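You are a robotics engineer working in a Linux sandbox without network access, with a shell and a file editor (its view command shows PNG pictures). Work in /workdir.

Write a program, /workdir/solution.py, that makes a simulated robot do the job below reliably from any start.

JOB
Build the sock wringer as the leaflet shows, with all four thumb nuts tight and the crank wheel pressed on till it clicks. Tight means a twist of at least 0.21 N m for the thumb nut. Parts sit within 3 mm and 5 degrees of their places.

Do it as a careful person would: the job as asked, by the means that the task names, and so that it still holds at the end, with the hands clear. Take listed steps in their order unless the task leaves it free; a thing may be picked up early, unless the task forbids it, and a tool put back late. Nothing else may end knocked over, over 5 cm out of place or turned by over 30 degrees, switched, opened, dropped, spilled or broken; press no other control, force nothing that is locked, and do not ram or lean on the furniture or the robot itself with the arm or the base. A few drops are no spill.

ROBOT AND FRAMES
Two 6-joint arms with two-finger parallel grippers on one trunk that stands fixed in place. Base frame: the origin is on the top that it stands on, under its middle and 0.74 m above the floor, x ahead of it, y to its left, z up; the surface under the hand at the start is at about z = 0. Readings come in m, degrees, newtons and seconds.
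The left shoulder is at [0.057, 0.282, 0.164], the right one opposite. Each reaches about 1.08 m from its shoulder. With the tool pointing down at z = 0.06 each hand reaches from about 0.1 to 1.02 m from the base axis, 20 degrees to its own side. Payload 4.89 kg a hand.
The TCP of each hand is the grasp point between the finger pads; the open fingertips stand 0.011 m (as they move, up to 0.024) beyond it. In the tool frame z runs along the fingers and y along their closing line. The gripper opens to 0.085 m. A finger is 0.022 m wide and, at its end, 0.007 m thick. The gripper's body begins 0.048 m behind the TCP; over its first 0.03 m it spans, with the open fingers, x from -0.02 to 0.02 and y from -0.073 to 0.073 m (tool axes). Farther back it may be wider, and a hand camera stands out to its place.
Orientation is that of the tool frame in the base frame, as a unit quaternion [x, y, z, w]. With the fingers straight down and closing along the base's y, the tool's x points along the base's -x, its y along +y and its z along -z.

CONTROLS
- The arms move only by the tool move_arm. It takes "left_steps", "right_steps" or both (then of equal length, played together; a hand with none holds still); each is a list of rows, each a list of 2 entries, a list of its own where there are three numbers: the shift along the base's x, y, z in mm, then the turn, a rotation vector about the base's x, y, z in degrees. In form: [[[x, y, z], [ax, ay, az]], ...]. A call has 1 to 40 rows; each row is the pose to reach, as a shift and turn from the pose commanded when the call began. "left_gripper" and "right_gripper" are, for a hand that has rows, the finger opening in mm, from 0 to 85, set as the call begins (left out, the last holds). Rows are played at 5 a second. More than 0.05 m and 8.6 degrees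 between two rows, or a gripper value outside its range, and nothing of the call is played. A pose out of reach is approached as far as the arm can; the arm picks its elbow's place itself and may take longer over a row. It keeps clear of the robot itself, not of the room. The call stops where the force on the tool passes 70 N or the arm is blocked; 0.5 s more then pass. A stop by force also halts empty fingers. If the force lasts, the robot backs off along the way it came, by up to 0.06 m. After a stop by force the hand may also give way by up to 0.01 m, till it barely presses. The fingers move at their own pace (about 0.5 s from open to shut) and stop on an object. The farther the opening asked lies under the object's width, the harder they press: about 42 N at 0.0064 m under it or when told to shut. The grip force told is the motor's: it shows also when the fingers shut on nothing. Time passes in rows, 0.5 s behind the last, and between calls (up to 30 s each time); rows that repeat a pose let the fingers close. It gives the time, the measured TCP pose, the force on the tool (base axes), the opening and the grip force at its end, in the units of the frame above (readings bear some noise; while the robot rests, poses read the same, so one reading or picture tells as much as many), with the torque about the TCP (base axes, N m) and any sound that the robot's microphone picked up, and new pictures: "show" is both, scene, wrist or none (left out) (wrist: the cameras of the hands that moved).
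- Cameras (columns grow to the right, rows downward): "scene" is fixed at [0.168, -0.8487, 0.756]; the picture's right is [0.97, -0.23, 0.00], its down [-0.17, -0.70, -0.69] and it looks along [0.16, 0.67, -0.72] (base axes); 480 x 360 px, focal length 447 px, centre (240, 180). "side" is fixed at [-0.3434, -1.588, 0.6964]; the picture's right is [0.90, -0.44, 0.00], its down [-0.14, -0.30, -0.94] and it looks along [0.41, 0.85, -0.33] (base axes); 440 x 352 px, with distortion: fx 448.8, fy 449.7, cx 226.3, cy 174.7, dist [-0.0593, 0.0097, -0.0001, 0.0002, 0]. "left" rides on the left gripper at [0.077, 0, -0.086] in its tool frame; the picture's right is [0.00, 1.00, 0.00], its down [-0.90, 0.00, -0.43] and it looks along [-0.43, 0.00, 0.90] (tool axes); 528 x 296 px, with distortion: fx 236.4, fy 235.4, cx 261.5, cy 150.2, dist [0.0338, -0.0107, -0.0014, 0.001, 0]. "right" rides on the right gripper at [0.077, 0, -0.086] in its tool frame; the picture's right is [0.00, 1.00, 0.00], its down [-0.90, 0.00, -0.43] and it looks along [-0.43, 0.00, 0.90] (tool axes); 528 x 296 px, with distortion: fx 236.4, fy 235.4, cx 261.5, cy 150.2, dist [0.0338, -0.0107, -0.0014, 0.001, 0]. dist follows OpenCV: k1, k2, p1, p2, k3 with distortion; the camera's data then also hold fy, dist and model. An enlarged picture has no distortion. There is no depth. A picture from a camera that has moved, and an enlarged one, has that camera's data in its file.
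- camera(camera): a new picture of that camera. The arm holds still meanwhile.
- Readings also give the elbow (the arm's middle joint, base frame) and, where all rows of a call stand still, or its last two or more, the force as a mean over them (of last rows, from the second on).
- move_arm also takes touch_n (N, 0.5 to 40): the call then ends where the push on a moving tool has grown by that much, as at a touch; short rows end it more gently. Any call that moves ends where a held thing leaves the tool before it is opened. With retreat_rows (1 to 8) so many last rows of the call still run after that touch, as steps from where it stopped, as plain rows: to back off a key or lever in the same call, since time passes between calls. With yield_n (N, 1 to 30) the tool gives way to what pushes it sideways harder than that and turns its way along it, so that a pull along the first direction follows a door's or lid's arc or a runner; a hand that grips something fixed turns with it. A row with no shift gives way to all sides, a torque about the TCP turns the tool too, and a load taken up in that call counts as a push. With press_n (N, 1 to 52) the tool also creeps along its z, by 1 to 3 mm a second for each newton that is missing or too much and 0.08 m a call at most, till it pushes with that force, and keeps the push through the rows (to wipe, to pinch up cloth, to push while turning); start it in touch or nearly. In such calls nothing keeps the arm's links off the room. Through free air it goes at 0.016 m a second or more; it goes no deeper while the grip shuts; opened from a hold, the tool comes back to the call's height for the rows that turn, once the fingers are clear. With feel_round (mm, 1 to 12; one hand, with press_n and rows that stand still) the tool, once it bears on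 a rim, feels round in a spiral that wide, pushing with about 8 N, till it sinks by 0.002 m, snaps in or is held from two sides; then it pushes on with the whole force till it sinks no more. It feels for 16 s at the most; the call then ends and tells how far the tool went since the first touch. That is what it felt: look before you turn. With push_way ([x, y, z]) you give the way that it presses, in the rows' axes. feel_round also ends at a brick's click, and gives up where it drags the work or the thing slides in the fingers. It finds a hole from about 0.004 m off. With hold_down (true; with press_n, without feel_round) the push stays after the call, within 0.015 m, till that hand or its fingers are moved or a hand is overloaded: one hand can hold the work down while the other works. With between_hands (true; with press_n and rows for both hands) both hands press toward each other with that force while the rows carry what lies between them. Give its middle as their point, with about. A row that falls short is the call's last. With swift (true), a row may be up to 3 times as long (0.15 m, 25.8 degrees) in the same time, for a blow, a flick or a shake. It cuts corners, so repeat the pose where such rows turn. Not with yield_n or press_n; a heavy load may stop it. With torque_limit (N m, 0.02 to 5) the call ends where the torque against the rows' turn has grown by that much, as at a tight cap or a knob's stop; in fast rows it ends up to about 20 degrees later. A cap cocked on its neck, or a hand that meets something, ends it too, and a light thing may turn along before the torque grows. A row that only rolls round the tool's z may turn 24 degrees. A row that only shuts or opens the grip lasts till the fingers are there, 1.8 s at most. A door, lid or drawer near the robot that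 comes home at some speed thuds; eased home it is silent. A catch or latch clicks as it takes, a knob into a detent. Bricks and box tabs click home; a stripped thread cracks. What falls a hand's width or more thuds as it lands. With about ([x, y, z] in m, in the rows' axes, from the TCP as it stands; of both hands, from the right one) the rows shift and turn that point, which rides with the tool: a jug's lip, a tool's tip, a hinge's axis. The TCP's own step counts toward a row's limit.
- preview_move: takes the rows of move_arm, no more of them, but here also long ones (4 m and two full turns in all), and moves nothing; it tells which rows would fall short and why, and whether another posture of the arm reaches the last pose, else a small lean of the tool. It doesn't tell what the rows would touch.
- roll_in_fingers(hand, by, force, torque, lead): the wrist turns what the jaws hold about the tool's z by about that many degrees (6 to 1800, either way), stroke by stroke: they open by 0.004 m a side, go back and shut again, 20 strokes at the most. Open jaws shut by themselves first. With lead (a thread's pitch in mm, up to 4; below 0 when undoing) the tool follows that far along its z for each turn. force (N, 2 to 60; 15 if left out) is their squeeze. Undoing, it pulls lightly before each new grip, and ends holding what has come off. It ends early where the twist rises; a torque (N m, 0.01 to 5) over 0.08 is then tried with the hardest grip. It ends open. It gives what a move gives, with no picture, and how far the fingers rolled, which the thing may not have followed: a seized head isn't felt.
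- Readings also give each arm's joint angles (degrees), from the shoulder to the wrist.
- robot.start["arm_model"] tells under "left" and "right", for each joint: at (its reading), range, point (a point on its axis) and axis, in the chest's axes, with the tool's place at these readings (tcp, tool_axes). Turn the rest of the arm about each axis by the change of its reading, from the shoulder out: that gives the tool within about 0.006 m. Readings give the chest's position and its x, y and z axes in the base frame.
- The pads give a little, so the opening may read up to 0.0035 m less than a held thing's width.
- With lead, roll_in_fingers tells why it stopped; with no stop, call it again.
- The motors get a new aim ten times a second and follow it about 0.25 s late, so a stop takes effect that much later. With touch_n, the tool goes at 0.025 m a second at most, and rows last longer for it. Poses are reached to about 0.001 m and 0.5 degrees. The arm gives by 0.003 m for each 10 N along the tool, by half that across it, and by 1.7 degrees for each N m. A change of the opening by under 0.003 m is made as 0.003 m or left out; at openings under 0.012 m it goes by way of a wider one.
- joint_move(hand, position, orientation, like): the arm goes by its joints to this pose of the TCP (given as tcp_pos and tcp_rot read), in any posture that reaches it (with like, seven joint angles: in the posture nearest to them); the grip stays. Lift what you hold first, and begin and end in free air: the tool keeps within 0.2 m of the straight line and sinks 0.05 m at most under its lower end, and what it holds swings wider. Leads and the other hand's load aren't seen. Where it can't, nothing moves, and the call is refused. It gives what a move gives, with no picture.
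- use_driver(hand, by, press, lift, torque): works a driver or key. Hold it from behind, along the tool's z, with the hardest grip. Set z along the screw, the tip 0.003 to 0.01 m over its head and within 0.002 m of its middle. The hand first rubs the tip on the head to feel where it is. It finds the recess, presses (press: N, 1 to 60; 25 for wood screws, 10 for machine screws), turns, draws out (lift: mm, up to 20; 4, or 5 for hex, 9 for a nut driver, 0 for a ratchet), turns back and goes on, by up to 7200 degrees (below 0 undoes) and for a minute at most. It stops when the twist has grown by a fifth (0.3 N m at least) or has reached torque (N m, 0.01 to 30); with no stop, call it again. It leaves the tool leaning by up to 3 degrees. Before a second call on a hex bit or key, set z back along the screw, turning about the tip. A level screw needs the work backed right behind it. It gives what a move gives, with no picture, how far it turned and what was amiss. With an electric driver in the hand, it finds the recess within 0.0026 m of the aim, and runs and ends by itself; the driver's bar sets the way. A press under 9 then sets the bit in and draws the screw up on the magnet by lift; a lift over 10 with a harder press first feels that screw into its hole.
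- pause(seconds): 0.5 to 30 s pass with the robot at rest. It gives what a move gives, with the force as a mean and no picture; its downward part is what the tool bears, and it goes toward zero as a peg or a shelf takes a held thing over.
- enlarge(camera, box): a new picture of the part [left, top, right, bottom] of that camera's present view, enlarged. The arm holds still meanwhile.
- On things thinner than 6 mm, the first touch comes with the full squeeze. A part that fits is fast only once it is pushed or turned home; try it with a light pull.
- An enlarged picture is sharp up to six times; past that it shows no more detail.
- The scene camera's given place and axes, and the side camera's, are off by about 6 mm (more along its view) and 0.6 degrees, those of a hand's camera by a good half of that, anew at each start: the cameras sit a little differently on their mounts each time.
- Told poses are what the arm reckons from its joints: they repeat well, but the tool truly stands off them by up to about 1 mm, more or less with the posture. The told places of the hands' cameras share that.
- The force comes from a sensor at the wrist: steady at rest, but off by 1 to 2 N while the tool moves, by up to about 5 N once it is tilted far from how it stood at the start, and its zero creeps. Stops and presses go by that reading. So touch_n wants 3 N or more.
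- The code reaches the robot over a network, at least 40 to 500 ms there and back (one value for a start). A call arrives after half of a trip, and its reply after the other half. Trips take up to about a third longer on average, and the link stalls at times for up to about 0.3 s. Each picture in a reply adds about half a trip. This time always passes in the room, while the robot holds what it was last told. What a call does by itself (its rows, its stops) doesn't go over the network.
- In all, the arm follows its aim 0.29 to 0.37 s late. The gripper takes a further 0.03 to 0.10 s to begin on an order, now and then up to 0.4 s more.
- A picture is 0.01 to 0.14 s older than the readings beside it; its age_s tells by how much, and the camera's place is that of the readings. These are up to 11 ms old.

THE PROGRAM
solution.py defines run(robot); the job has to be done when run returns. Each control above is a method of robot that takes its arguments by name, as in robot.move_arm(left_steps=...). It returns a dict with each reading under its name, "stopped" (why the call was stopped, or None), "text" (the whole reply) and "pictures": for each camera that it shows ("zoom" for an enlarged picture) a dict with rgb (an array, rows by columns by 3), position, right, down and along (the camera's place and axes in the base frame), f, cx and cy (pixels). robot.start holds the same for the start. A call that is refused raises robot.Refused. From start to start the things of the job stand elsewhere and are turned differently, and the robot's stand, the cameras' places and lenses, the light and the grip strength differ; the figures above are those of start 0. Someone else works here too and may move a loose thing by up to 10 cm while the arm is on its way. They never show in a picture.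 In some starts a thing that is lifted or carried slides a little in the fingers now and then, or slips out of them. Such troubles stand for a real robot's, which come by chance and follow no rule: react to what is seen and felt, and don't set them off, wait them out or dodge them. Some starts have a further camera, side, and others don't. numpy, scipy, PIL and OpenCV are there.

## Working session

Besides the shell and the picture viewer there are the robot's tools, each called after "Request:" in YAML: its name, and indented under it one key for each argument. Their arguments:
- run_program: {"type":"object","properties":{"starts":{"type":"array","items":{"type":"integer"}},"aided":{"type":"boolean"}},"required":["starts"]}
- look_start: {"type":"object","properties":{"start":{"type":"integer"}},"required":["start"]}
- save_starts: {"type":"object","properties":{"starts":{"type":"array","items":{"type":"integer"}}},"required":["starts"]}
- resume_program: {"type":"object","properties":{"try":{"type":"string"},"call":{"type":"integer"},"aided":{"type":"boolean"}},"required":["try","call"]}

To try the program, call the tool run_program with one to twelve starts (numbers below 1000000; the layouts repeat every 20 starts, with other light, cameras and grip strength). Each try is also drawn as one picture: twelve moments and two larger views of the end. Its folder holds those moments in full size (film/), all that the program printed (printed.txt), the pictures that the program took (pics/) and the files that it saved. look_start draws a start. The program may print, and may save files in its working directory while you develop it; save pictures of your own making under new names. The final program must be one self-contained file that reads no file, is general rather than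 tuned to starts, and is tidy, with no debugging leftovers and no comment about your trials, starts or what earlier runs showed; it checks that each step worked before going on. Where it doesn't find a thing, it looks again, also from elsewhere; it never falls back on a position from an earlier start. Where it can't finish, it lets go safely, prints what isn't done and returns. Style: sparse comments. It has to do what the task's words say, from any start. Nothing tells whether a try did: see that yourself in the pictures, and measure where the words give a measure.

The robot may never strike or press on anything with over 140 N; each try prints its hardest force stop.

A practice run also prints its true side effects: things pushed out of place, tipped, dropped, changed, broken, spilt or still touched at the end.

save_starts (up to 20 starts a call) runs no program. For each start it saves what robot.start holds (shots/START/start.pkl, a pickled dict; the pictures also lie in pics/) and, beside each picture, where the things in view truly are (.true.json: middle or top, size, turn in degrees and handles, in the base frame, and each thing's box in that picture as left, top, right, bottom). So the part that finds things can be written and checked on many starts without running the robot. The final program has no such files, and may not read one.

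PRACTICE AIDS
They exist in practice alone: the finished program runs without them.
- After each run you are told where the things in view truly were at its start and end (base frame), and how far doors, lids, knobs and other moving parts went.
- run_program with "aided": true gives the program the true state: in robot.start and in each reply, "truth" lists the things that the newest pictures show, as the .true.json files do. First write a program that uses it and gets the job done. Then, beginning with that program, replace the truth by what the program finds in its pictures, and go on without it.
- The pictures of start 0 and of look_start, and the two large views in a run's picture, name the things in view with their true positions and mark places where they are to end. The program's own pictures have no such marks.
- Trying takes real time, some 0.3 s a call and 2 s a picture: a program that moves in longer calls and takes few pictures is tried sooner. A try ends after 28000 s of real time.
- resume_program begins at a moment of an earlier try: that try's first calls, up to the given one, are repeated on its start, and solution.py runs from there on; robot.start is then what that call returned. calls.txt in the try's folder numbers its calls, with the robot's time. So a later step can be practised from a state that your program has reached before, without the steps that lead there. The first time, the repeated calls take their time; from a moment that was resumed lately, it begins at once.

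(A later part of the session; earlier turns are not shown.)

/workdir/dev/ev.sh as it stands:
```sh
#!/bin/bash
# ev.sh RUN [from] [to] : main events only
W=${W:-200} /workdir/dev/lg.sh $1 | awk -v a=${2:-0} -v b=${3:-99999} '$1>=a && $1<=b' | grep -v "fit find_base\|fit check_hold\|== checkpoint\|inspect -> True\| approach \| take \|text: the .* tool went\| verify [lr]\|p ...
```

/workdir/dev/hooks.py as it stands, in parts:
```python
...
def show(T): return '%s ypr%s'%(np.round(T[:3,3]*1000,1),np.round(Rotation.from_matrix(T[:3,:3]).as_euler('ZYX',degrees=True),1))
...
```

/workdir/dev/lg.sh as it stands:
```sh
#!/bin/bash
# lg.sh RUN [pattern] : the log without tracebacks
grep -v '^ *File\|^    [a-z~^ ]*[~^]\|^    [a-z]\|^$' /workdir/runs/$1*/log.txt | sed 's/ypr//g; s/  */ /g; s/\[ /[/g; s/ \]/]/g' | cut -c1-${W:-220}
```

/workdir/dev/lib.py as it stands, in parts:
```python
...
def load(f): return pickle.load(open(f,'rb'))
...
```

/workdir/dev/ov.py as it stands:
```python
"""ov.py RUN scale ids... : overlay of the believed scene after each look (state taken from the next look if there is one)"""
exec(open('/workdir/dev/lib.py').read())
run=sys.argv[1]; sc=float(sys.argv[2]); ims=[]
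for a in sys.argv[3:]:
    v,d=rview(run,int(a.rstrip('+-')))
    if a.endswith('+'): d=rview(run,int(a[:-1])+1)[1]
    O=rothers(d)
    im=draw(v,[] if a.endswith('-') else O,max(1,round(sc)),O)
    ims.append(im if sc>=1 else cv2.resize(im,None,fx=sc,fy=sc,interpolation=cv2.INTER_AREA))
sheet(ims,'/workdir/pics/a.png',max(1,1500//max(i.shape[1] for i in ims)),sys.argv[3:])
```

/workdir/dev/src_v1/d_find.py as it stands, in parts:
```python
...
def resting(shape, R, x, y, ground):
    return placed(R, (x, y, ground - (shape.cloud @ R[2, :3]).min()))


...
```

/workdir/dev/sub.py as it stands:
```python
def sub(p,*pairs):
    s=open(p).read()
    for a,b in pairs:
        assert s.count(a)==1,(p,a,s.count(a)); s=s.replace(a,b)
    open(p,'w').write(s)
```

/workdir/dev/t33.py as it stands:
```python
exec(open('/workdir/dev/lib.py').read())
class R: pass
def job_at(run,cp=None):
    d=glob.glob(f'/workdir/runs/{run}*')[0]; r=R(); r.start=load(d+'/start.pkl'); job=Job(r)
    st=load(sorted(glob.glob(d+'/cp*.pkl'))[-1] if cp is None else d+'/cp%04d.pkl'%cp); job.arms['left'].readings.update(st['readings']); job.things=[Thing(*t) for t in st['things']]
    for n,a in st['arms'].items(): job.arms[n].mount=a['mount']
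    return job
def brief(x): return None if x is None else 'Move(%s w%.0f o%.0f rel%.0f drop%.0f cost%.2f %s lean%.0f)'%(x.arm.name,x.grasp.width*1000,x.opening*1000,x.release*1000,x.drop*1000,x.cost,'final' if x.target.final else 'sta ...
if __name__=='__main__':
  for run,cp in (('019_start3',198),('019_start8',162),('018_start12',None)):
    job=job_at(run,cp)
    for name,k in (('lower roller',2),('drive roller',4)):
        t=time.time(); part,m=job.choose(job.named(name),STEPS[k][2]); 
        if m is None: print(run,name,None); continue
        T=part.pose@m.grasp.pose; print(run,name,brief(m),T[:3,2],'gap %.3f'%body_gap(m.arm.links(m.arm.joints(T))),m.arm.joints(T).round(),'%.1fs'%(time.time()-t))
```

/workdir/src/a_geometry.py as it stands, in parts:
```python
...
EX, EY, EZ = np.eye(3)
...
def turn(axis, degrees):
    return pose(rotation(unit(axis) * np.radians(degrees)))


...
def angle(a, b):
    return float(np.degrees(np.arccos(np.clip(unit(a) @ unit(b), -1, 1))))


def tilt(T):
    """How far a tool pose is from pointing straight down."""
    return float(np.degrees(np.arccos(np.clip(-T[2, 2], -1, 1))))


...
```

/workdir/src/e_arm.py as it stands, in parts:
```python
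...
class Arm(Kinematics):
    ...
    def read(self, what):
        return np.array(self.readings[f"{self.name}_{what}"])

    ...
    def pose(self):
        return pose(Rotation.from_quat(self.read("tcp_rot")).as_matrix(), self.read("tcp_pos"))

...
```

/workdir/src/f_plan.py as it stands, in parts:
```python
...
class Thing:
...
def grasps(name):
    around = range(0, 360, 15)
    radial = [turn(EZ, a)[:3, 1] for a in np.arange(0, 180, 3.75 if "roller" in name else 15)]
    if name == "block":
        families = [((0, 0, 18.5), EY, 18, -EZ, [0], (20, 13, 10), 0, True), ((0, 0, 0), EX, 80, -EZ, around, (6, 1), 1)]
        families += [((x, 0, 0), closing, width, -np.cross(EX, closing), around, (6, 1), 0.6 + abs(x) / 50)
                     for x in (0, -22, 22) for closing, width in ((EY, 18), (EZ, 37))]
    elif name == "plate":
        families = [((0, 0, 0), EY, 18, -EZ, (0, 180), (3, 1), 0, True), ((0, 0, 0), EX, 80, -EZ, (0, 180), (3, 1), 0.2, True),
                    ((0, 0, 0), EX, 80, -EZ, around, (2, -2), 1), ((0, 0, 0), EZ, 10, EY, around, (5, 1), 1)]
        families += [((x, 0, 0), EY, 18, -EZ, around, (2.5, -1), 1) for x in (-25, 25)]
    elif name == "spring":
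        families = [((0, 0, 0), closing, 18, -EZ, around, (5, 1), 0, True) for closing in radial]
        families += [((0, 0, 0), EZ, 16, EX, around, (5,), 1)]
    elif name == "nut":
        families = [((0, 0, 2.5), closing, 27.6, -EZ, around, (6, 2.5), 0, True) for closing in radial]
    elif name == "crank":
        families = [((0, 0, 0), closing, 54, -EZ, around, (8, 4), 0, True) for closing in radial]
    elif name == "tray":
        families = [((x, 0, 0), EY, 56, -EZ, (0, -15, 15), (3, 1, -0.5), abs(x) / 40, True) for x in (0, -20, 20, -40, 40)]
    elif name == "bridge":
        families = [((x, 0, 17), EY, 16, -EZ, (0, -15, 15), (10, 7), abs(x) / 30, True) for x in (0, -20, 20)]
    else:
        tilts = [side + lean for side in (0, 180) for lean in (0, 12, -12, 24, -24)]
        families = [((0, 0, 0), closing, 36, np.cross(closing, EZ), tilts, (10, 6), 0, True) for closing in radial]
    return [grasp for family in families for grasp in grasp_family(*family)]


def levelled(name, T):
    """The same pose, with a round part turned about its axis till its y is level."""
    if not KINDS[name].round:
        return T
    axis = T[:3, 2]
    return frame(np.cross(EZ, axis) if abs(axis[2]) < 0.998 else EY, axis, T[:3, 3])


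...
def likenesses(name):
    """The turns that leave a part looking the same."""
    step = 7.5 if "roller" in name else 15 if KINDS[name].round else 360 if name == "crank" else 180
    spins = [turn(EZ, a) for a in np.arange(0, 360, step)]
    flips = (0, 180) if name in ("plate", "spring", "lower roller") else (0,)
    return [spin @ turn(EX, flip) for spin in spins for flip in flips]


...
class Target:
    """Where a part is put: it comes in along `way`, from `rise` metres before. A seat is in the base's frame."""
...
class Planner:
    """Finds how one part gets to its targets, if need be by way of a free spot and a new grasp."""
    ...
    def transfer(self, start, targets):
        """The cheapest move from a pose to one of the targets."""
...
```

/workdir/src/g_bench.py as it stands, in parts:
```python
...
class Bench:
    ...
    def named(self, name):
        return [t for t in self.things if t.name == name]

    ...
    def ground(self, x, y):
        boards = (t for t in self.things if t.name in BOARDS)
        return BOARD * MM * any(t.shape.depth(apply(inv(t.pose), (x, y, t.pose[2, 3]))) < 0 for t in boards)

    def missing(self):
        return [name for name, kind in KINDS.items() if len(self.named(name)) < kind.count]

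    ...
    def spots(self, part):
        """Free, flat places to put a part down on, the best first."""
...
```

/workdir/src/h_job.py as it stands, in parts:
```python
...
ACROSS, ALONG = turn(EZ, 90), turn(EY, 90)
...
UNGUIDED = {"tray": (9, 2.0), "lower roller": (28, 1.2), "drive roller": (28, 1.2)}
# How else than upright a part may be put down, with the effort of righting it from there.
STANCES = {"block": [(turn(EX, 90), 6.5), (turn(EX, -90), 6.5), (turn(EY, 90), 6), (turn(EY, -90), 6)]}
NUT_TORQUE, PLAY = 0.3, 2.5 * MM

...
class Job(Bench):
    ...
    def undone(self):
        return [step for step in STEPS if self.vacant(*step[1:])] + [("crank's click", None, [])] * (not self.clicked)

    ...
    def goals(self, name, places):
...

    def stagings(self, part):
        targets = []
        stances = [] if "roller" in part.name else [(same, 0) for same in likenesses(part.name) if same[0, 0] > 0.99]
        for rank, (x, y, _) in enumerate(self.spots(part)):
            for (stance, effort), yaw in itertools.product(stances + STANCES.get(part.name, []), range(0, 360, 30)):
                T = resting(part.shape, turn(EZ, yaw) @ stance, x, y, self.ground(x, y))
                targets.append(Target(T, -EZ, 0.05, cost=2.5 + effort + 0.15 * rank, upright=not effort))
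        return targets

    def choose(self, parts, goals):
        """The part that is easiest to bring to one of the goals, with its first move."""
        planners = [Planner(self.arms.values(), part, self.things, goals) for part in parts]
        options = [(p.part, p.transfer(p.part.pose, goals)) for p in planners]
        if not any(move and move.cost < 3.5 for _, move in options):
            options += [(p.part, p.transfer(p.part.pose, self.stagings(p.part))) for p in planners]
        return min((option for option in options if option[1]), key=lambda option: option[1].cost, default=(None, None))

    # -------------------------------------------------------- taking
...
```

```bash
cd /workdir && cp -r src dev/src_v2 && W=250 dev/ev.sh 029_start31 | grep -v "touch_n\|hold d\|sight_base\|_gripper" | cut -c1-240 | sed -n 8,75p; ls runs/029_start31/cp*
```

```text
 48 61.3 detect tray [4, 5, 6, 7] 4.3s [Fit(0.63/0.80 n124 [476.4 -388.1 11.3] [-90.5 -0.1 -1.])]
 48 61.3 detect block [4, 5, 6, 7] 10.1s [Fit(0.57/0.95 n428 [381.2 315.3 6.9] [-168.5 -0.3 89.3]), Fit(0.58/0.93 n274 [454.9 146.4 25.4] [-0.5 0. 1.]), Fit(0.57/0.92 n254 [444.9 181.6 25.5] [-0.2 0.2 1.4]), Fit(0.58/0.81 n476 [462.8 -0.3 8
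 48 61.3 detect crank [4, 5, 6, 7] 35.9s [Fit(0.56/0.86 n209 [458.1 -516.9 27.] [-82.5 -0.7 -0.6])]
 48 61.3 detect nut [4, 5, 6, 7] 2.7s [Fit(0.80/1.00 n81 [160.6 274.4 7.1] [0.2 0.9 -1.]), Fit(0.53/0.90 n217 [273.4 274.3 14.8] [-0. 0.6 -0.9]), Fit(0.48/0.95 n175 [225. 123.1 21.6] [106.9 22.9 -16.4]), Fit(0.49/0.93 n153 [211.7 264.1 11.]
 48 61.3 detect spring [4, 5, 6, 7] 2.0s [Fit(0.60/0.72 n114 [488.2 74.9 14.5] [3.9 0.7 -5.5]), Fit(0.62/0.67 n175 [379.7 155.2 15.5] [2.8 -6.5 -1.5]), Fit(0.53/0.79 n136 [432.1 235.9 17.1] [0.3 -9.2 -8.9]), Fit(0.43/0.50 n283 [380. 9.4 7.9
 48 61.3 detect plate [4, 5, 6, 7] 12.0s [Fit(0.56/0.93 n351 [344.2 94.5 12.9] [-90.1 0.2 -6.6]), Fit(0.54/0.93 n166 [473.4 277.4 12.1] [75.1 -0.8 1.7])]
 48 61.3 search .. ..
 48 61.3 advance tray ..
 48 61.3 choose -> [tray[475.9 -388.3 13.] [-90.4 -0. 0.], Move(right w56 o68 rel68 drop0 cost0.70 final lean0 at [389.8 -141.3 21.] [-124.8 0. 0.])] 0.1s
 57 112.0 refine inspect tray [8, 9] Fit(0.84/0.86 n168 [475. -384.8 14.] [-90.4 0.2 -5.2]) d[-0.97 3.47 1.02] r[0.24 5.17 0.02]
 57 112.0 choose -> [tray[475. -384.9 13.] [-90.4 -0. -0.], Move(right w56 o68 rel68 drop0 cost0.69 final lean0 at [389.8 -141.3 21.] [-124.8 0. 0.])] 0.1s
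 63 126.8 put Move(right w56 o68 rel68 drop0 cost0.69 final lean0 at [389.8 -141.3 21.] [-124.8 0. 0.])
 89 168.4 refine verify tray [14] Fit(0.99/0.68 n66 [389. -140.3 20.9] [-125.4 0.2 0.3]) d[-0.16 -0.22 -0.17] r[-0.06 -0.38 -0.19]
 89 168.4 advance block ..
 89 168.4 choose -> [block[454.8 146.3 26.5] [-0.3 -0. -0.], Move(left w80 o85 rel85 drop0 cost4.00 stage lean0 at [220. -40. 18.5] [0. 0. 0.])] 0.7s
 96 186.3 refine inspect block [15, 16] Fit(0.90/0.67 n280 [455.5 146.3 26.9] [-0.2 -0.1 -0.4]) d[0.68 0.04 0.36] r[-0.42 -0.08 0.13]
 96 186.3 choose -> [block[455.5 146.3 26.5] [-0.2 -0. -0.], Move(left w80 o85 rel85 drop0 cost4.00 stage lean0 at [220. -40. 18.5] [0. 0. 0.])] 0.2s
 102 200.2 put Move(left w80 o85 rel85 drop0 cost4.00 stage lean0 at [220. -40. 18.5] [0. 0. 0.])
 113 221.4 advance block ..
 113 221.4 choose -> [block[444.9 181.1 26.5] [-0.1 -0. -0.], Move(left w18 o30 rel30 drop0 cost0.39 final lean0 at [343. -205.5 34.5] [-35.2 0. 0.])] 0.2s
 121 232.6 refine inspect block [18, 19] Fit(0.90/0.93 n264 [444.7 181.7 26.1] [-0.1 0. 0.1]) d[-0.17 0.6 -0.38] r[0.1 0.02 0.04]
 121 232.6 choose -> [block[444.6 181.6 26.5] [-0.1 0. 0.], Move(left w18 o30 rel30 drop0 cost0.39 final lean0 at [343. -205.5 34.5] [-35.2 0. 0.])] 0.1s
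 127 247.4 put Move(left w18 o30 rel30 drop0 cost0.39 final lean0 at [343. -205.5 34.5] [-35.2 0. 0.])
 145 281.5 refine verify block [22] Fit(0.91/0.98 n97 [343.8 -205.6 35.1] [-35. 0.5 -0.]) d[0.11 0.39 0.57] r[0.28 0.47 0.]
 145 281.5 advance block ..
 145 281.5 choose -> [block[220. -40. 18.5] [0. 0. 0.], Move(right w18 o30 rel30 drop0 cost0.62 final lean0 at [435.5 -75. 34.6] [-35. 0. 0.])] 0.1s
 154 300.9 refine inspect block [23, 24] Fit(0.83/0.74 n302 [220.9 -40.6 18.6] [-0.6 -0.1 0.]) d[0.94 -0.6 0.13] r[0.03 -0.15 -0.57]
 154 300.9 choose -> [block[221. -40.6 18.5] [-0.6 -0. 0.], Move(right w18 o30 rel30 drop0 cost0.62 final lean0 at [435.5 -75. 34.6] [-35. 0. 0.])] 0.1s
 161 317.5 put Move(right w18 o30 rel30 drop0 cost0.62 final lean0 at [435.5 -75. 34.6] [-35. 0. 0.])
 174 345.6 > move_arm right 3 {'press_n': 7, 'push_way': [-0.0, -0.0, -1.0], 'feel_round': 2} p [435.3 -75.3 96.8] F [-0.3, 0.3, 0.1] M [-0.05, -0.04, 0.01] o 0.018 33.8 | 
 180 355.2 refine verify block [27] Fit(0.89/0.88 n104 [435.1 -75.6 35.5] [-35.2 -0.2 -0.1]) d[-0.48 0. 0.88] r[-0.16 -0.12 -0.04]
 180 355.2 advance lower roller ..
 180 355.2 choose -> [lower roller[219.8 -424.7 25.9] [-90.5 90. 0.], Move(right w36 o48 rel48 drop0 cost2.65 final lean4 at [389.5 -141. 46.1] [144.9 75. 90.])] 1.9s
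 188 369.6 refine inspect lower roller [28, 29] Fit(0.83/0.58 n220 [222.1 -425.4 26.7] [-179.6 87.2 -89.2]) d[2.23 -0.71 0.85] r[-0.02 2.81 0.08]
 188 369.6 choose -> [lower roller[221.7 -425.9 25.9] [-90.5 90. 0.], Move(right w36 o48 rel48 drop0 cost2.45 final lean4 at [389.5 -141. 46.1] [144.9 75. 90.])] 1.8s
 194 385.7 put Move(right w36 o48 rel48 drop0 cost2.45 final lean4 at [389.5 -141. 46.1] [144.9 75. 90.])
 223 433.2 advance block ..
 223 433.2 choose -> [block[381.2 315.3 6.9] [-168.5 -0.3 89.3], Move(left w37 o49 rel49 drop0 cost10.57 stage lean0 at [220. -40. 9.] [0. 0. 90.])] 0.3s
 232 449.5 refine inspect block [35, 36] Fit(0.89/0.99 n284 [378.1 314.5 8.5] [-168.3 -0.1 89.9]) d[-3.13 -0.8 1.55] r[-0.55 -0.28 0.12]
 232 449.5 choose -> [block[378. 314.5 9.] [-168.3 -0. 90.], Move(left w37 o49 rel49 drop0 cost10.60 stage lean0 at [220. -40. 9.] [0. 0. 90.])] 0.1s
 238 463.8 put Move(left w37 o49 rel49 drop0 cost10.60 stage lean0 at [220. -40. 9.] [0. 0. 90.])
 248 489.7 advance block ..
 248 489.7 choose -> [block[220. -40. 9.] [0. 0. 90.], Move(right w37 o49 rel49 drop0 cost10.39 stage lean0 at [220. -40. 9.] [0. 0. 90.])] 0.3s
 259 514.2 refine inspect block [38, 39] Fit(0.75/0.68 n284 [218.7 -41.1 9.1] [-0.3 0.4 89.8]) d[-1.33 -1.07 0.08] r[-0.23 0.39 -0.31]
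 259 514.2 choose -> [block[218.7 -41. 9.] [-0.4 0. 90.], Move(right w37 o49 rel49 drop0 cost10.39 stage lean0 at [220. -40. 9.] [0. 0. 90.])] 0.1s
 265 528.7 put Move(right w37 o49 rel49 drop0 cost10.39 stage lean0 at [220. -40. 9.] [0. 0. 90.])
 274 546.3 advance block ..
 274 546.3 choose -> [block[220. -40. 9.] [0. 0. 90.], Move(right w37 o49 rel49 drop0 cost10.39 stage lean0 at [220. -40. 9.] [0. 0. 90.])] 0.3s
 282 555.7 refine inspect block [41, 42] Fit(0.73/0.52 n276 [220.5 -40.3 9.6] [0.5 0.1 89.7]) d[0.5 -0.34 0.64] r[-0.31 0.11 0.45]
 282 555.7 choose -> [block[220.3 -40.3 9.] [0.5 0. 90.], Move(right w37 o49 rel49 drop0 cost10.39 stage lean0 at [220. -40. 9.] [0. 0. 90.])] 0.1s
 288 570.2 put Move(right w37 o49 rel49 drop0 cost10.39 stage lean0 at [220. -40. 9.] [0. 0. 90.])
 298 589.7 advance block ..
 298 589.7 choose -> [block[220. -40. 9.] [0. 0. 90.], Move(right w37 o49 rel49 drop0 cost10.39 stage lean0 at [220. -40. 9.] [0. 0. 90.])] 0.3s
 306 598.9 refine inspect block [44, 45] Fit(0.84/0.51 n276 [219.6 -39.9 10.2] [0.2 0.3 89.7]) d[-0.44 0.1 1.16] r[-0.3 0.26 0.2]
 306 598.9 choose -> [block[219.3 -40. 9.] [0.2 0. 90.], Move(right w37 o49 rel49 drop0 cost10.39 stage lean0 at [220. -40. 9.] [0. 0. 90.])] 0.1s
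 313 615.2 put Move(right w37 o49 rel49 drop0 cost10.39 stage lean0 at [220. -40. 9.] [0. 0. 90.])
 322 632.9 advance block ..
 322 632.9 choose -> [block[220. -40. 9.] [0. 0. 90.], Move(right w37 o49 rel49 drop0 cost10.39 stage lean0 at [220. -40. 9.] [0. 0. 90.])] 0.2s
 330 642.0 refine inspect block [47, 48] Fit(0.77/0.51 n276 [220.5 -40. 9.6] [0.5 0.2 89.7]) d[0.48 -0.03 0.55] r[-0.26 0.23 0.5]
 330 642.0 choose -> [block[220.2 -40.1 9.] [0.5 0. 90.], Move(right w37 o49 rel49 drop0 cost10.39 stage lean0 at [220. -40. 9.] [0. 0. 90.])] 0.1s
 336 656.4 put Move(right w37 o49 rel49 drop0 cost10.39 stage lean0 at [220. -40. 9.] [0. 0. 90.])
 346 675.7 advance block ..
 346 675.7 choose -> [block[220. -40. 9.] [0. 0. 90.], Move(right w37 o49 rel49 drop0 cost10.39 stage lean0 at [220. -40. 9.] [0. 0. 90.])] 0.2s
 354 685.2 refine inspect block [50, 51] Fit(0.77/0.70 n284 [219.4 -40.5 9.1] [0.3 0.4 89.8]) d[-0.56 -0.45 0.14] r[-0.16 0.35 0.32]
 354 685.2 choose -> [block[219.5 -40.4 9.] [0.3 0. 90.], Move(right w37 o49 rel49 drop0 cost10.39 stage lean0 at [220. -40. 9.] [0. 0. 90.])] 0.1s
 360 698.9 !! advance Failure the hand met something on its way to the block
 360 698.9 recover .
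 377 717.5 refine update block [53] Fit(0.13/0.00 n84 [219.4 -42. 9.1] [2.7 0.1 91.5]) d[-0.06 -1.58 0.13] r[1.45 0.15 2.46]
runs/029_start31/cp0048.pkl
runs/029_start31/cp0089.pkl
runs/029_start31/cp0113.pkl
runs/029_start31/cp0145.pkl
runs/029_start31/cp0180.pkl
runs/029_start31/cp0223.pkl
runs/029_start31/cp0248.pkl
runs/029_start31/cp0274.pkl
runs/029_start31/cp0298.pkl
runs/029_start31/cp0322.pkl
runs/029_start31/cp0346.pkl
runs/029_start31/cp0377.pkl
runs/029_start31/cp0401.pkl
runs/029_start31/cp0425.pkl
runs/029_start31/cp0449.pkl
runs/029_start31/cp0474.pkl
runs/029_start31/cp0497.pkl
runs/029_start31/cp0521.pkl
runs/029_start31/cp0546.pkl
runs/029_start31/cp0570.pkl
runs/029_start31/cp0572.pkl
```

```bash
cd /workdir && python3 dev/ov.py 029_start31 1 6- 7-; cat dev/t13.py
```

```text
exec(open('/workdir/dev/lib.py').read())
for s in map(int,sys.argv[1:]):
    vs,truth=survey_views(s); B=Bench.__new__(Bench); B.things=[]; line=[]; t0=time.time()
    for name,kind in KINDS.items():
        t=time.time()
        F=detect(name,vs,FAR_SIDE if name=='leaflet' else TABLE,B.ground,B.others(),kind.count)
        for f in F:
            if believed(f): B.things.append(Thing(name,B.settled(name,f,vs,B.others())))
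        line.append(name[:6]+':'+','.join('%s%d/%d'%('' if believed(f) else '!!',f.support*100,f.colour*100) for f in F))
    print(s,'%.0fs'%(time.time()-t0),' '.join(line),'MISSING',B.missing(),flush=True)
    pickle.dump([(t.name,t.pose) for t in B.things],open(f'data/scene{s}.pkl','wb'))
    sheet([cv2.resize(draw(v,B.others(),1,B.others()),None,fx=.5,fy=.5,interpolation=cv2.INTER_AREA) for v in vs],f'pics/d{s}.png',2)
```

View /workdir/pics/a.png

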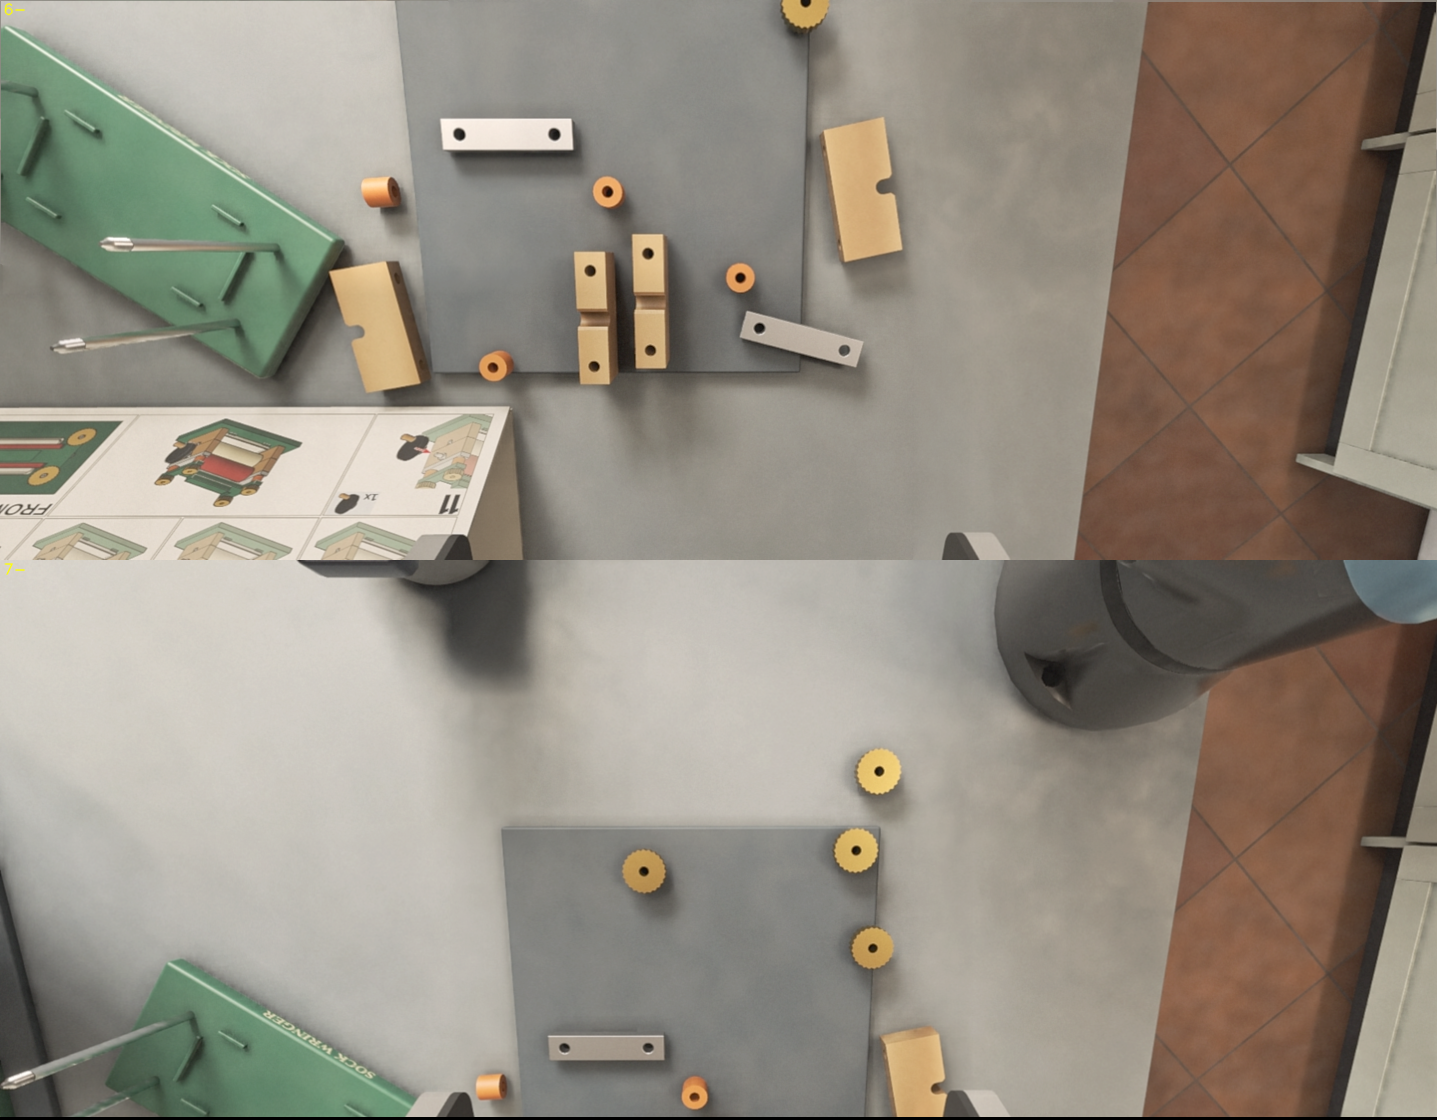

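```bash
cd /workdir && cat > /tmp/e1.py <<'E'
import sys; sys.path.insert(0,'/workdir/dev')
from sub import sub
sub('/workdir/src/f_plan.py',
('''        families = [((0, 0, 18.5), EY, 18, -EZ, [0], (20, 13, 10), 0, True), ((0, 0, 0), EX, 80, -EZ, around, (6, 1), 1)]
        families += [((x, 0, 0), closing, width, -np.cross(EX, closing), around, (6, 1), 0.6 + abs(x) / 50)''',
'''        families = [((0, 0, 18.5), EY, 18, -EZ, [0], (20, 13, 10), 0, True), ((0, 0, 0), EX, 80, -EZ, around, (6, 1, -2), 1)]
        families += [((x, 0, 0), closing, width, -np.cross(EX, closing), around, (6, 1, -2), 0.6 + abs(x) / 50)'''),
('''((0, 0, 0), EX, 80, -EZ, around, (2, -2), 1), ((0, 0, 0), EZ, 10, EY, around, (5, 1), 1)]''',
'''((0, 0, 0), EX, 80, -EZ, around, (2, -2, -5), 1), ((0, 0, 0), EZ, 10, EY, around, (5, 1), 1)]'''),
('''around, (5, 1), 0, True) for closing in radial]
        families += [((0, 0, 0), EZ, 16, EX, around, (5,), 1)]''',
'''around, (5, 1), 0, True) for closing in radial]
        families += [((0, 0, 0), closing, 18, -EZ, range(30, 360, 15), (-1.5,), 0.5) for closing in radial]
        families += [((0, 0, 0), EZ, 16, EX, around, (5, 1), 1)]'''),
('''around, (6, 2.5), 0, True) for closing in radial]''',
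'''around, (6, 2.5), 0, True) for closing in radial]
        families += [((0, 0, 2.5), closing, 27.6, -EZ, range(30, 345, 15), (-0.5, -3.5), 0.7) for closing in radial]
        families += [((0, 0, 0), EZ, 15, EX, around, (3,), 1)]'''),
)
sub('/workdir/src/h_job.py',
('''# How else than upright a part may be put down, with the effort of righting it from there.
STANCES = {"block": [(turn(EX, 90), 6.5), (turn(EX, -90), 6.5), (turn(EY, 90), 6), (turn(EY, -90), 6)]}
''','''# How a part may be put down on its way to standing upright; from a slant it tips the rest of the way.
STANCES = {"block": [turn(axis, degrees) for axis in (EX, EY) for degrees in (90, -90)],
           "plate": [turn(EX, 90)], "spring": [turn(EY, 90)], "nut": [turn(EY, 90), turn(EY, 60)],
           "crank": [turn(EY, 50) @ turn(EZ, spin) for spin in range(0, 360, 45)]}
'''),
('''    def stagings(self, part):
        targets = []
        stances = [] if "roller" in part.name else [(same, 0) for same in likenesses(part.name) if same[0, 0] > 0.99]
        for rank, (x, y, _) in enumerate(self.spots(part)):
            for (stance, effort), yaw in itertools.product(stances + STANCES.get(part.name, []), range(0, 360, 30)):
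                T = resting(part.shape, turn(EZ, yaw) @ stance, x, y, self.ground(x, y))
                targets.append(Target(T, -EZ, 0.05, cost=2.5 + effort + 0.15 * rank, upright=not effort))
        return targets
''','''    def stagings(self, part, stances, upright):
        """Targets on free spots, from where the part is taken anew."""
        targets = []
        for (rank, spot), stance in itertools.product(enumerate(self.spots(part)), stances):
            no_gain = not upright and angle(stance[2, :3], part.pose[2, :3]) < 30
            if not no_gain or np.linalg.norm(spot - part.pose[:3, 3]) > 0.05:
                for yaw in range(0, 360, 30):
                    T = resting(part.shape, turn(EZ, yaw) @ stance, *spot[:2], self.ground(*spot[:2]))
                    cost = 2.5 + 0.15 * rank + 3 * no_gain * ("moved" in part.setbacks)
                    targets.append(Target(T, -EZ, 0.05, cost=cost, upright=upright))
        return targets
'''),
('''        planners = [Planner(self.arms.values(), part, self.things, goals) for part in parts]
        options = [(p.part, p.transfer(p.part.pose, goals)) for p in planners]
        if not any(move and move.cost < 3.5 for _, move in options):
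            options += [(p.part, p.transfer(p.part.pose, self.stagings(p.part))) for p in planners]
        return min((option for option in options if option[1]), key=lambda option: option[1].cost, default=(None, None))
''','''        name, options = parts[0].name, []
        planners = [Planner(self.arms.values(), part, self.things, goals) for part in parts]
        uprights = [ALONG] if "roller" in name else [same for same in likenesses(name) if same[0, 0] > 0.99]
        for stances, good_enough in ((None, 3.5), (uprights, np.inf), (STANCES.get(name, []), np.inf)):
            for planner in planners:
                targets = goals if stances is None else self.stagings(planner.part, stances, stances is uprights)
                options.append((planner.part, planner.transfer(planner.part.pose, targets)))
            options = [option for option in options if option[1]]
            if any(move.cost < good_enough for _, move in options):
                break
        return min(options, key=lambda option: option[1].cost, default=(None, None))
'''),
)
E
python3 /tmp/e1.py
cat > dev/t41.py <<'E'
"""kinematic dry run of the whole job on the surveyed scenes"""
exec(open('/workdir/dev/t33.py').read().split("if __name__")[0])
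def dry(job,verbose=True):
    out=[]
    while job.undone()[0][1]:
        title,name,places=job.undone()[0]; seq=[]
        for n in range(8):
            t=time.time(); goals=job.goals(name,places); parts=[t for t in job.named(name) if t.loose]
            if not parts: seq.append('NONE'); break
            part,m=job.choose(parts,goals)
            if m is None:
                seq.append('FAIL'+str([show(p.pose) for p in parts])); part=parts[0]; part.seat=goals[0].seat; part.pose=goals[0].pose; break
            T=part.pose@m.grasp.pose
            if not m.target.final or m.cost>3: seq.append('%s w%.0f %.0f>%.0f c%.1f %s t%.0f>%.0f %.0fs'%(m.arm.name[0],m.grasp.width*1000,tilt(T),tilt(m.target.pose@m.grasp.pose),m.cost,'F' if m.target.final else 'S',angle(part.pose[:3,2],EZ),angle(m.target.pose[:3,2],EZ),time.time()-t))
            part.pose,part.seat=levelled(name,m.target.pose),m.target.seat; part.setbacks.append('moved')
            if m.target.final: break
        else:
            seq.append('LOOP'); part.seat=goals[0].seat; part.pose=goals[0].pose
        if seq: out.append(name+': '+' | '.join(seq))
        if 'NONE' in seq: break
    return out
if __name__=='__main__':
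  for s in map(int,sys.argv[1:]):
    job=job_at('029_start31',48); job.things=[Thing(n,T) for n,T in load(f'/workdir/data/scene{s}.pkl')]
    t=time.time(); o=dry(job); print(s,'%.0fs'%(time.time()-t),'missing',job.missing()); print('\n'.join('    '+l for l in o),flush=True)
E
ls data | head -50; (python3 dev/t41.py 0 2 4 6 8 10 12 14 16 18 > /tmp/o1.txt 2>&1 &  python3 dev/t41.py 1 3 5 7 9 11 13 15 17 19 > /tmp/o2.txt 2>&1; wait); cat /tmp/o1.txt /tmp/o2.txt
```

```text
mount0.pkl
mount0b.pkl
prev.pkl
scene0.pkl
scene1.pkl
scene10.pkl
scene11.pkl
scene12.pkl
scene13.pkl
scene14.pkl
scene15.pkl
scene16.pkl
scene17.pkl
scene18.pkl
scene19.pkl
scene2.pkl
scene3.pkl
scene4.pkl
scene5.pkl
scene6.pkl
scene7.pkl
scene8.pkl
scene9.pkl
survey0.pkl
survey1.pkl
survey10.pkl
survey11.pkl
survey12.pkl
survey13.pkl
survey14.pkl
survey15.pkl
survey16.pkl
survey17.pkl
survey18.pkl
survey19.pkl
survey2.pkl
survey3.pkl
survey4.pkl
survey5.pkl
survey6.pkl
survey7.pkl
survey8.pkl
survey9.pkl
0 30s missing []
    nut: l w28 8>30 c4.5 S t33>0 3s
    crank: r w54 45>45 c3.6 F t0>90 7s
2 22s missing []
    block: l w80 45>45 c8.1 S t90>0 0s
    crank: r w54 45>45 c3.5 F t0>90 0s
4 32s missing ['leaflet', 'crank']
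    plate: r w80 5>15 c5.4 S t19>0 1s
    spring: l w18 46>45 c7.7 S t91>0 4s
    nut: l w28 39>20 c5.2 S t38>60 2s | l w28 32>30 c5.5 S t60>0 3s
    crank: NONE
6 29s missing ['leaflet']
    tray: FAIL['[ 483.22 -387.85    4.63] ypr[89.95  1.02  1.25]']
    lower roller: FAIL['[ 224.75 -432.73   15.61] ypr[-89.47  88.16 180.  ]']
    block: l w37 0>0 c4.7 S t90>90 1s | l w80 45>45 c8.0 S t90>0 0s
    spring: r w18 17>15 c3.3 F t2>0 2s
    spring: l w18 44>45 c6.5 S t89>0 1s
    crank: r w54 46>47 c4.1 F t1>90 7s
8 26s missing ['leaflet']
    lower roller: r w36 27>24 c4.2 F t92>90 4s
    plate: r w80 4>15 c5.1 S t19>0 1s
    crank: r w54 46>45 c3.5 F t1>90 0s
10 48s missing ['leaflet']
    lower roller: r w36 15>13 c5.9 F t92>90 20s
    plate: l w80 3>0 c4.3 S t3>0 0s
    crank: r w54 44>45 c3.7 F t6>90 5s
12 51s missing ['nut']
    plate: l w18 1>0 c4.5 S t1>0 2s
    plate: l w80 1>0 c4.8 S t1>0 1s
    spring: FAIL['[235.17 439.22   7.17] ypr[ 0.    0.19 -0.83]', '[363.52 169.06  11.46] ypr[-102.65   29.67    0.  ]']
    spring: FAIL['[363.52 169.06  11.46] ypr[-102.65   29.67    0.  ]']
    nut: l w28 21>30 c5.0 S t9>0 10s
    nut: FAIL['[221.9  337.41   9.99] ypr[-0.    2.43  2.68]', '[221.98 276.08  12.03] ypr[-0.   -0.5   1.94]']
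    nut: FAIL['[221.98 276.08  12.03] ypr[-0.   -0.5   1.94]']
    nut: NONE
14 38s missing ['leaflet']
    spring: l w18 6>0 c3.6 S t96>90 1s | l w18 45>45 c7.6 S t90>0 2s
    crank: r w54 49>47 c4.2 F t4>90 8s
16 29s missing ['leaflet']
    tray: FAIL['[ 506.91 -437.65    7.13] ypr[101.63   0.61   0.23]']
    lower roller: FAIL['[ 215.75 -427.71   19.32] ypr[ -89.73   88.07 -180.  ]']
    block: l w80 49>45 c8.5 S t9>0 3s
    plate: r w80 4>15 c5.0 S t19>0 2s
    spring: l w18 44>45 c7.7 S t89>0 3s
    crank: r w54 44>47 c3.8 F t1>90 5s
18 27s missing ['leaflet', 'crank']
    lower roller: r w36 15>0 c4.1 F t91>90 9s
    spring: l w18 45>45 c6.8 S t90>180 1s
    crank: NONE
1 101s missing ['leaflet']
    tray: FAIL['[ 477.76 -390.8     5.19] ypr[90.2  -1.88  0.76]']
    lower roller: FAIL['[ 218.3  -428.81   17.22] ypr[ -89.99   89.51 -180.  ]']
    plate: l w80 8>0 c4.7 S t8>0 3s
    plate: l w80 7>0 c5.1 S t7>0 1s
    spring: l w18 44>45 c8.5 S t89>0 14s
    spring: l w18 1>0 c3.6 S t89>90 10s | l w18 0>0 c6.5 S t90>90 10s | l w18 45>45 c7.6 S t90>0 11s
    spring: FAIL['[293.17 141.56  10.93] ypr[-0.    1.33  0.07]', '[294.77 191.45  12.24] ypr[-0.   -0.17 -1.11]']
    spring: FAIL['[294.77 191.45  12.24] ypr[-0.   -0.17 -1.11]']
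    nut: l w28 11>45 c6.0 S t40>0 6s
    crank: r w54 45>45 c3.8 F t1>90 6s
3 48s missing ['leaflet']
    tray: FAIL['[ 474.61 -388.12    7.76] ypr[90.08 -1.31  4.04]']
    lower roller: FAIL['[ 216.23 -431.67   14.96] ypr[ -89.96   89.18 -180.  ]']
    plate: l w80 1>0 c5.1 S t1>0 4s
    plate: l w80 3>0 c4.6 S t3>0 1s
    spring: l w18 44>45 c7.2 S t89>0 7s
    spring: l w18 42>45 c7.8 S t87>0 3s
    nut: l w28 28>15 c4.3 F t42>0 3s
    crank: r w54 1>0 c4.0 S t1>0 5s | r w54 45>45 c3.6 F t0>90 6s
5 7s missing ['leaflet', 'crank', 'plate']
    lower roller: FAIL['[ 219.67 -427.41   17.51] ypr[-89.61  88.93 180.  ]']
    plate: NONE
7 26s missing ['leaflet']
    lower roller: FAIL['[ 210.98 -435.69   18.86] ypr[ -90.44   89.32 -180.  ]']
    plate: l w80 14>30 c7.2 S t17>0 2s
    nut: l w28 13>30 c5.4 S t40>0 5s
    crank: r w54 45>47 c3.6 F t1>90 4s
9 46s missing []
    plate: l w18 14>15 c5.5 S t1>0 2s
    spring: l w18 2>0 c3.2 S t88>90 1s | l w18 45>45 c8.1 S t90>0 3s
    nut: l w28 5>45 c5.6 S t40>0 6s
    nut: l w28 30>15 c4.8 S t45>90 2s | l w28 45>45 c7.2 S t90>0 2s
    crank: r w54 45>45 c3.6 F t0>90 8s
11 21s missing ['leaflet']
    block: l w80 0>0 c4.0 S t0>0 1s
    lower roller: FAIL['[ 222.43 -429.82   18.66] ypr[-89.52  88.1  180.  ]']
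    block: l w80 45>45 c8.3 S t90>0 0s
    block: r w37 1>0 c3.7 S t91>90 0s | l w80 45>45 c8.2 S t90>0 0s
    plate: l w80 3>0 c4.2 S t3>0 0s
    spring: l w18 47>45 c7.2 S t88>180 1s
    crank: r w54 45>45 c3.3 F t1>90 0s
13 21s missing ['leaflet']
    spring: l w18 44>45 c6.6 S t89>0 2s
    crank: r w54 44>45 c3.5 F t1>90 5s
15 28s missing ['block']
    tray: FAIL['[ 479.84 -386.74    6.82] ypr[90.13  0.42  2.2 ]']
    block: l w18 36>45 c6.2 S t9>90 3s | l w18 0>0 c6.8 S t90>90 3s | l w18 0>0 c6.6 S t90>90 3s | l w18 0>0 c6.8 S t90>90 3s | l w18 0>0 c6.6 S t90>90 3s | l w18 0>0 c6.8 S t90>90 3s | l w18 0>0 c6.6 S t90>90 3s | l w18 0>0 c6.8 S t90>90 3s | LOOP
    lower roller: FAIL['[ 220.89 -430.72   17.19] ypr[ -89.39   89.5  -180.  ]']
    block: l w18 30>30 c7.1 S t0>0 1s
    block: NONE
17 14s missing ['leaflet', 'nut']
    lower roller: r w36 15>0 c3.5 F t91>90 2s
    nut: NONE
19 37s missing ['crank']
    tray: FAIL['[ 504.16 -336.24    8.96] ypr[110.32  -0.7    4.38]']
    lower roller: FAIL['[ 224.15 -333.24   17.36] ypr[ -89.04   87.65 -180.  ]']
    plate: l w80 2>0 c4.9 S t2>0 3s
    plate: l w18 1>0 c4.9 S t1>0 1s
    nut: l w28 30>30 c7.5 S t1>0 5s
    crank: NONE
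```

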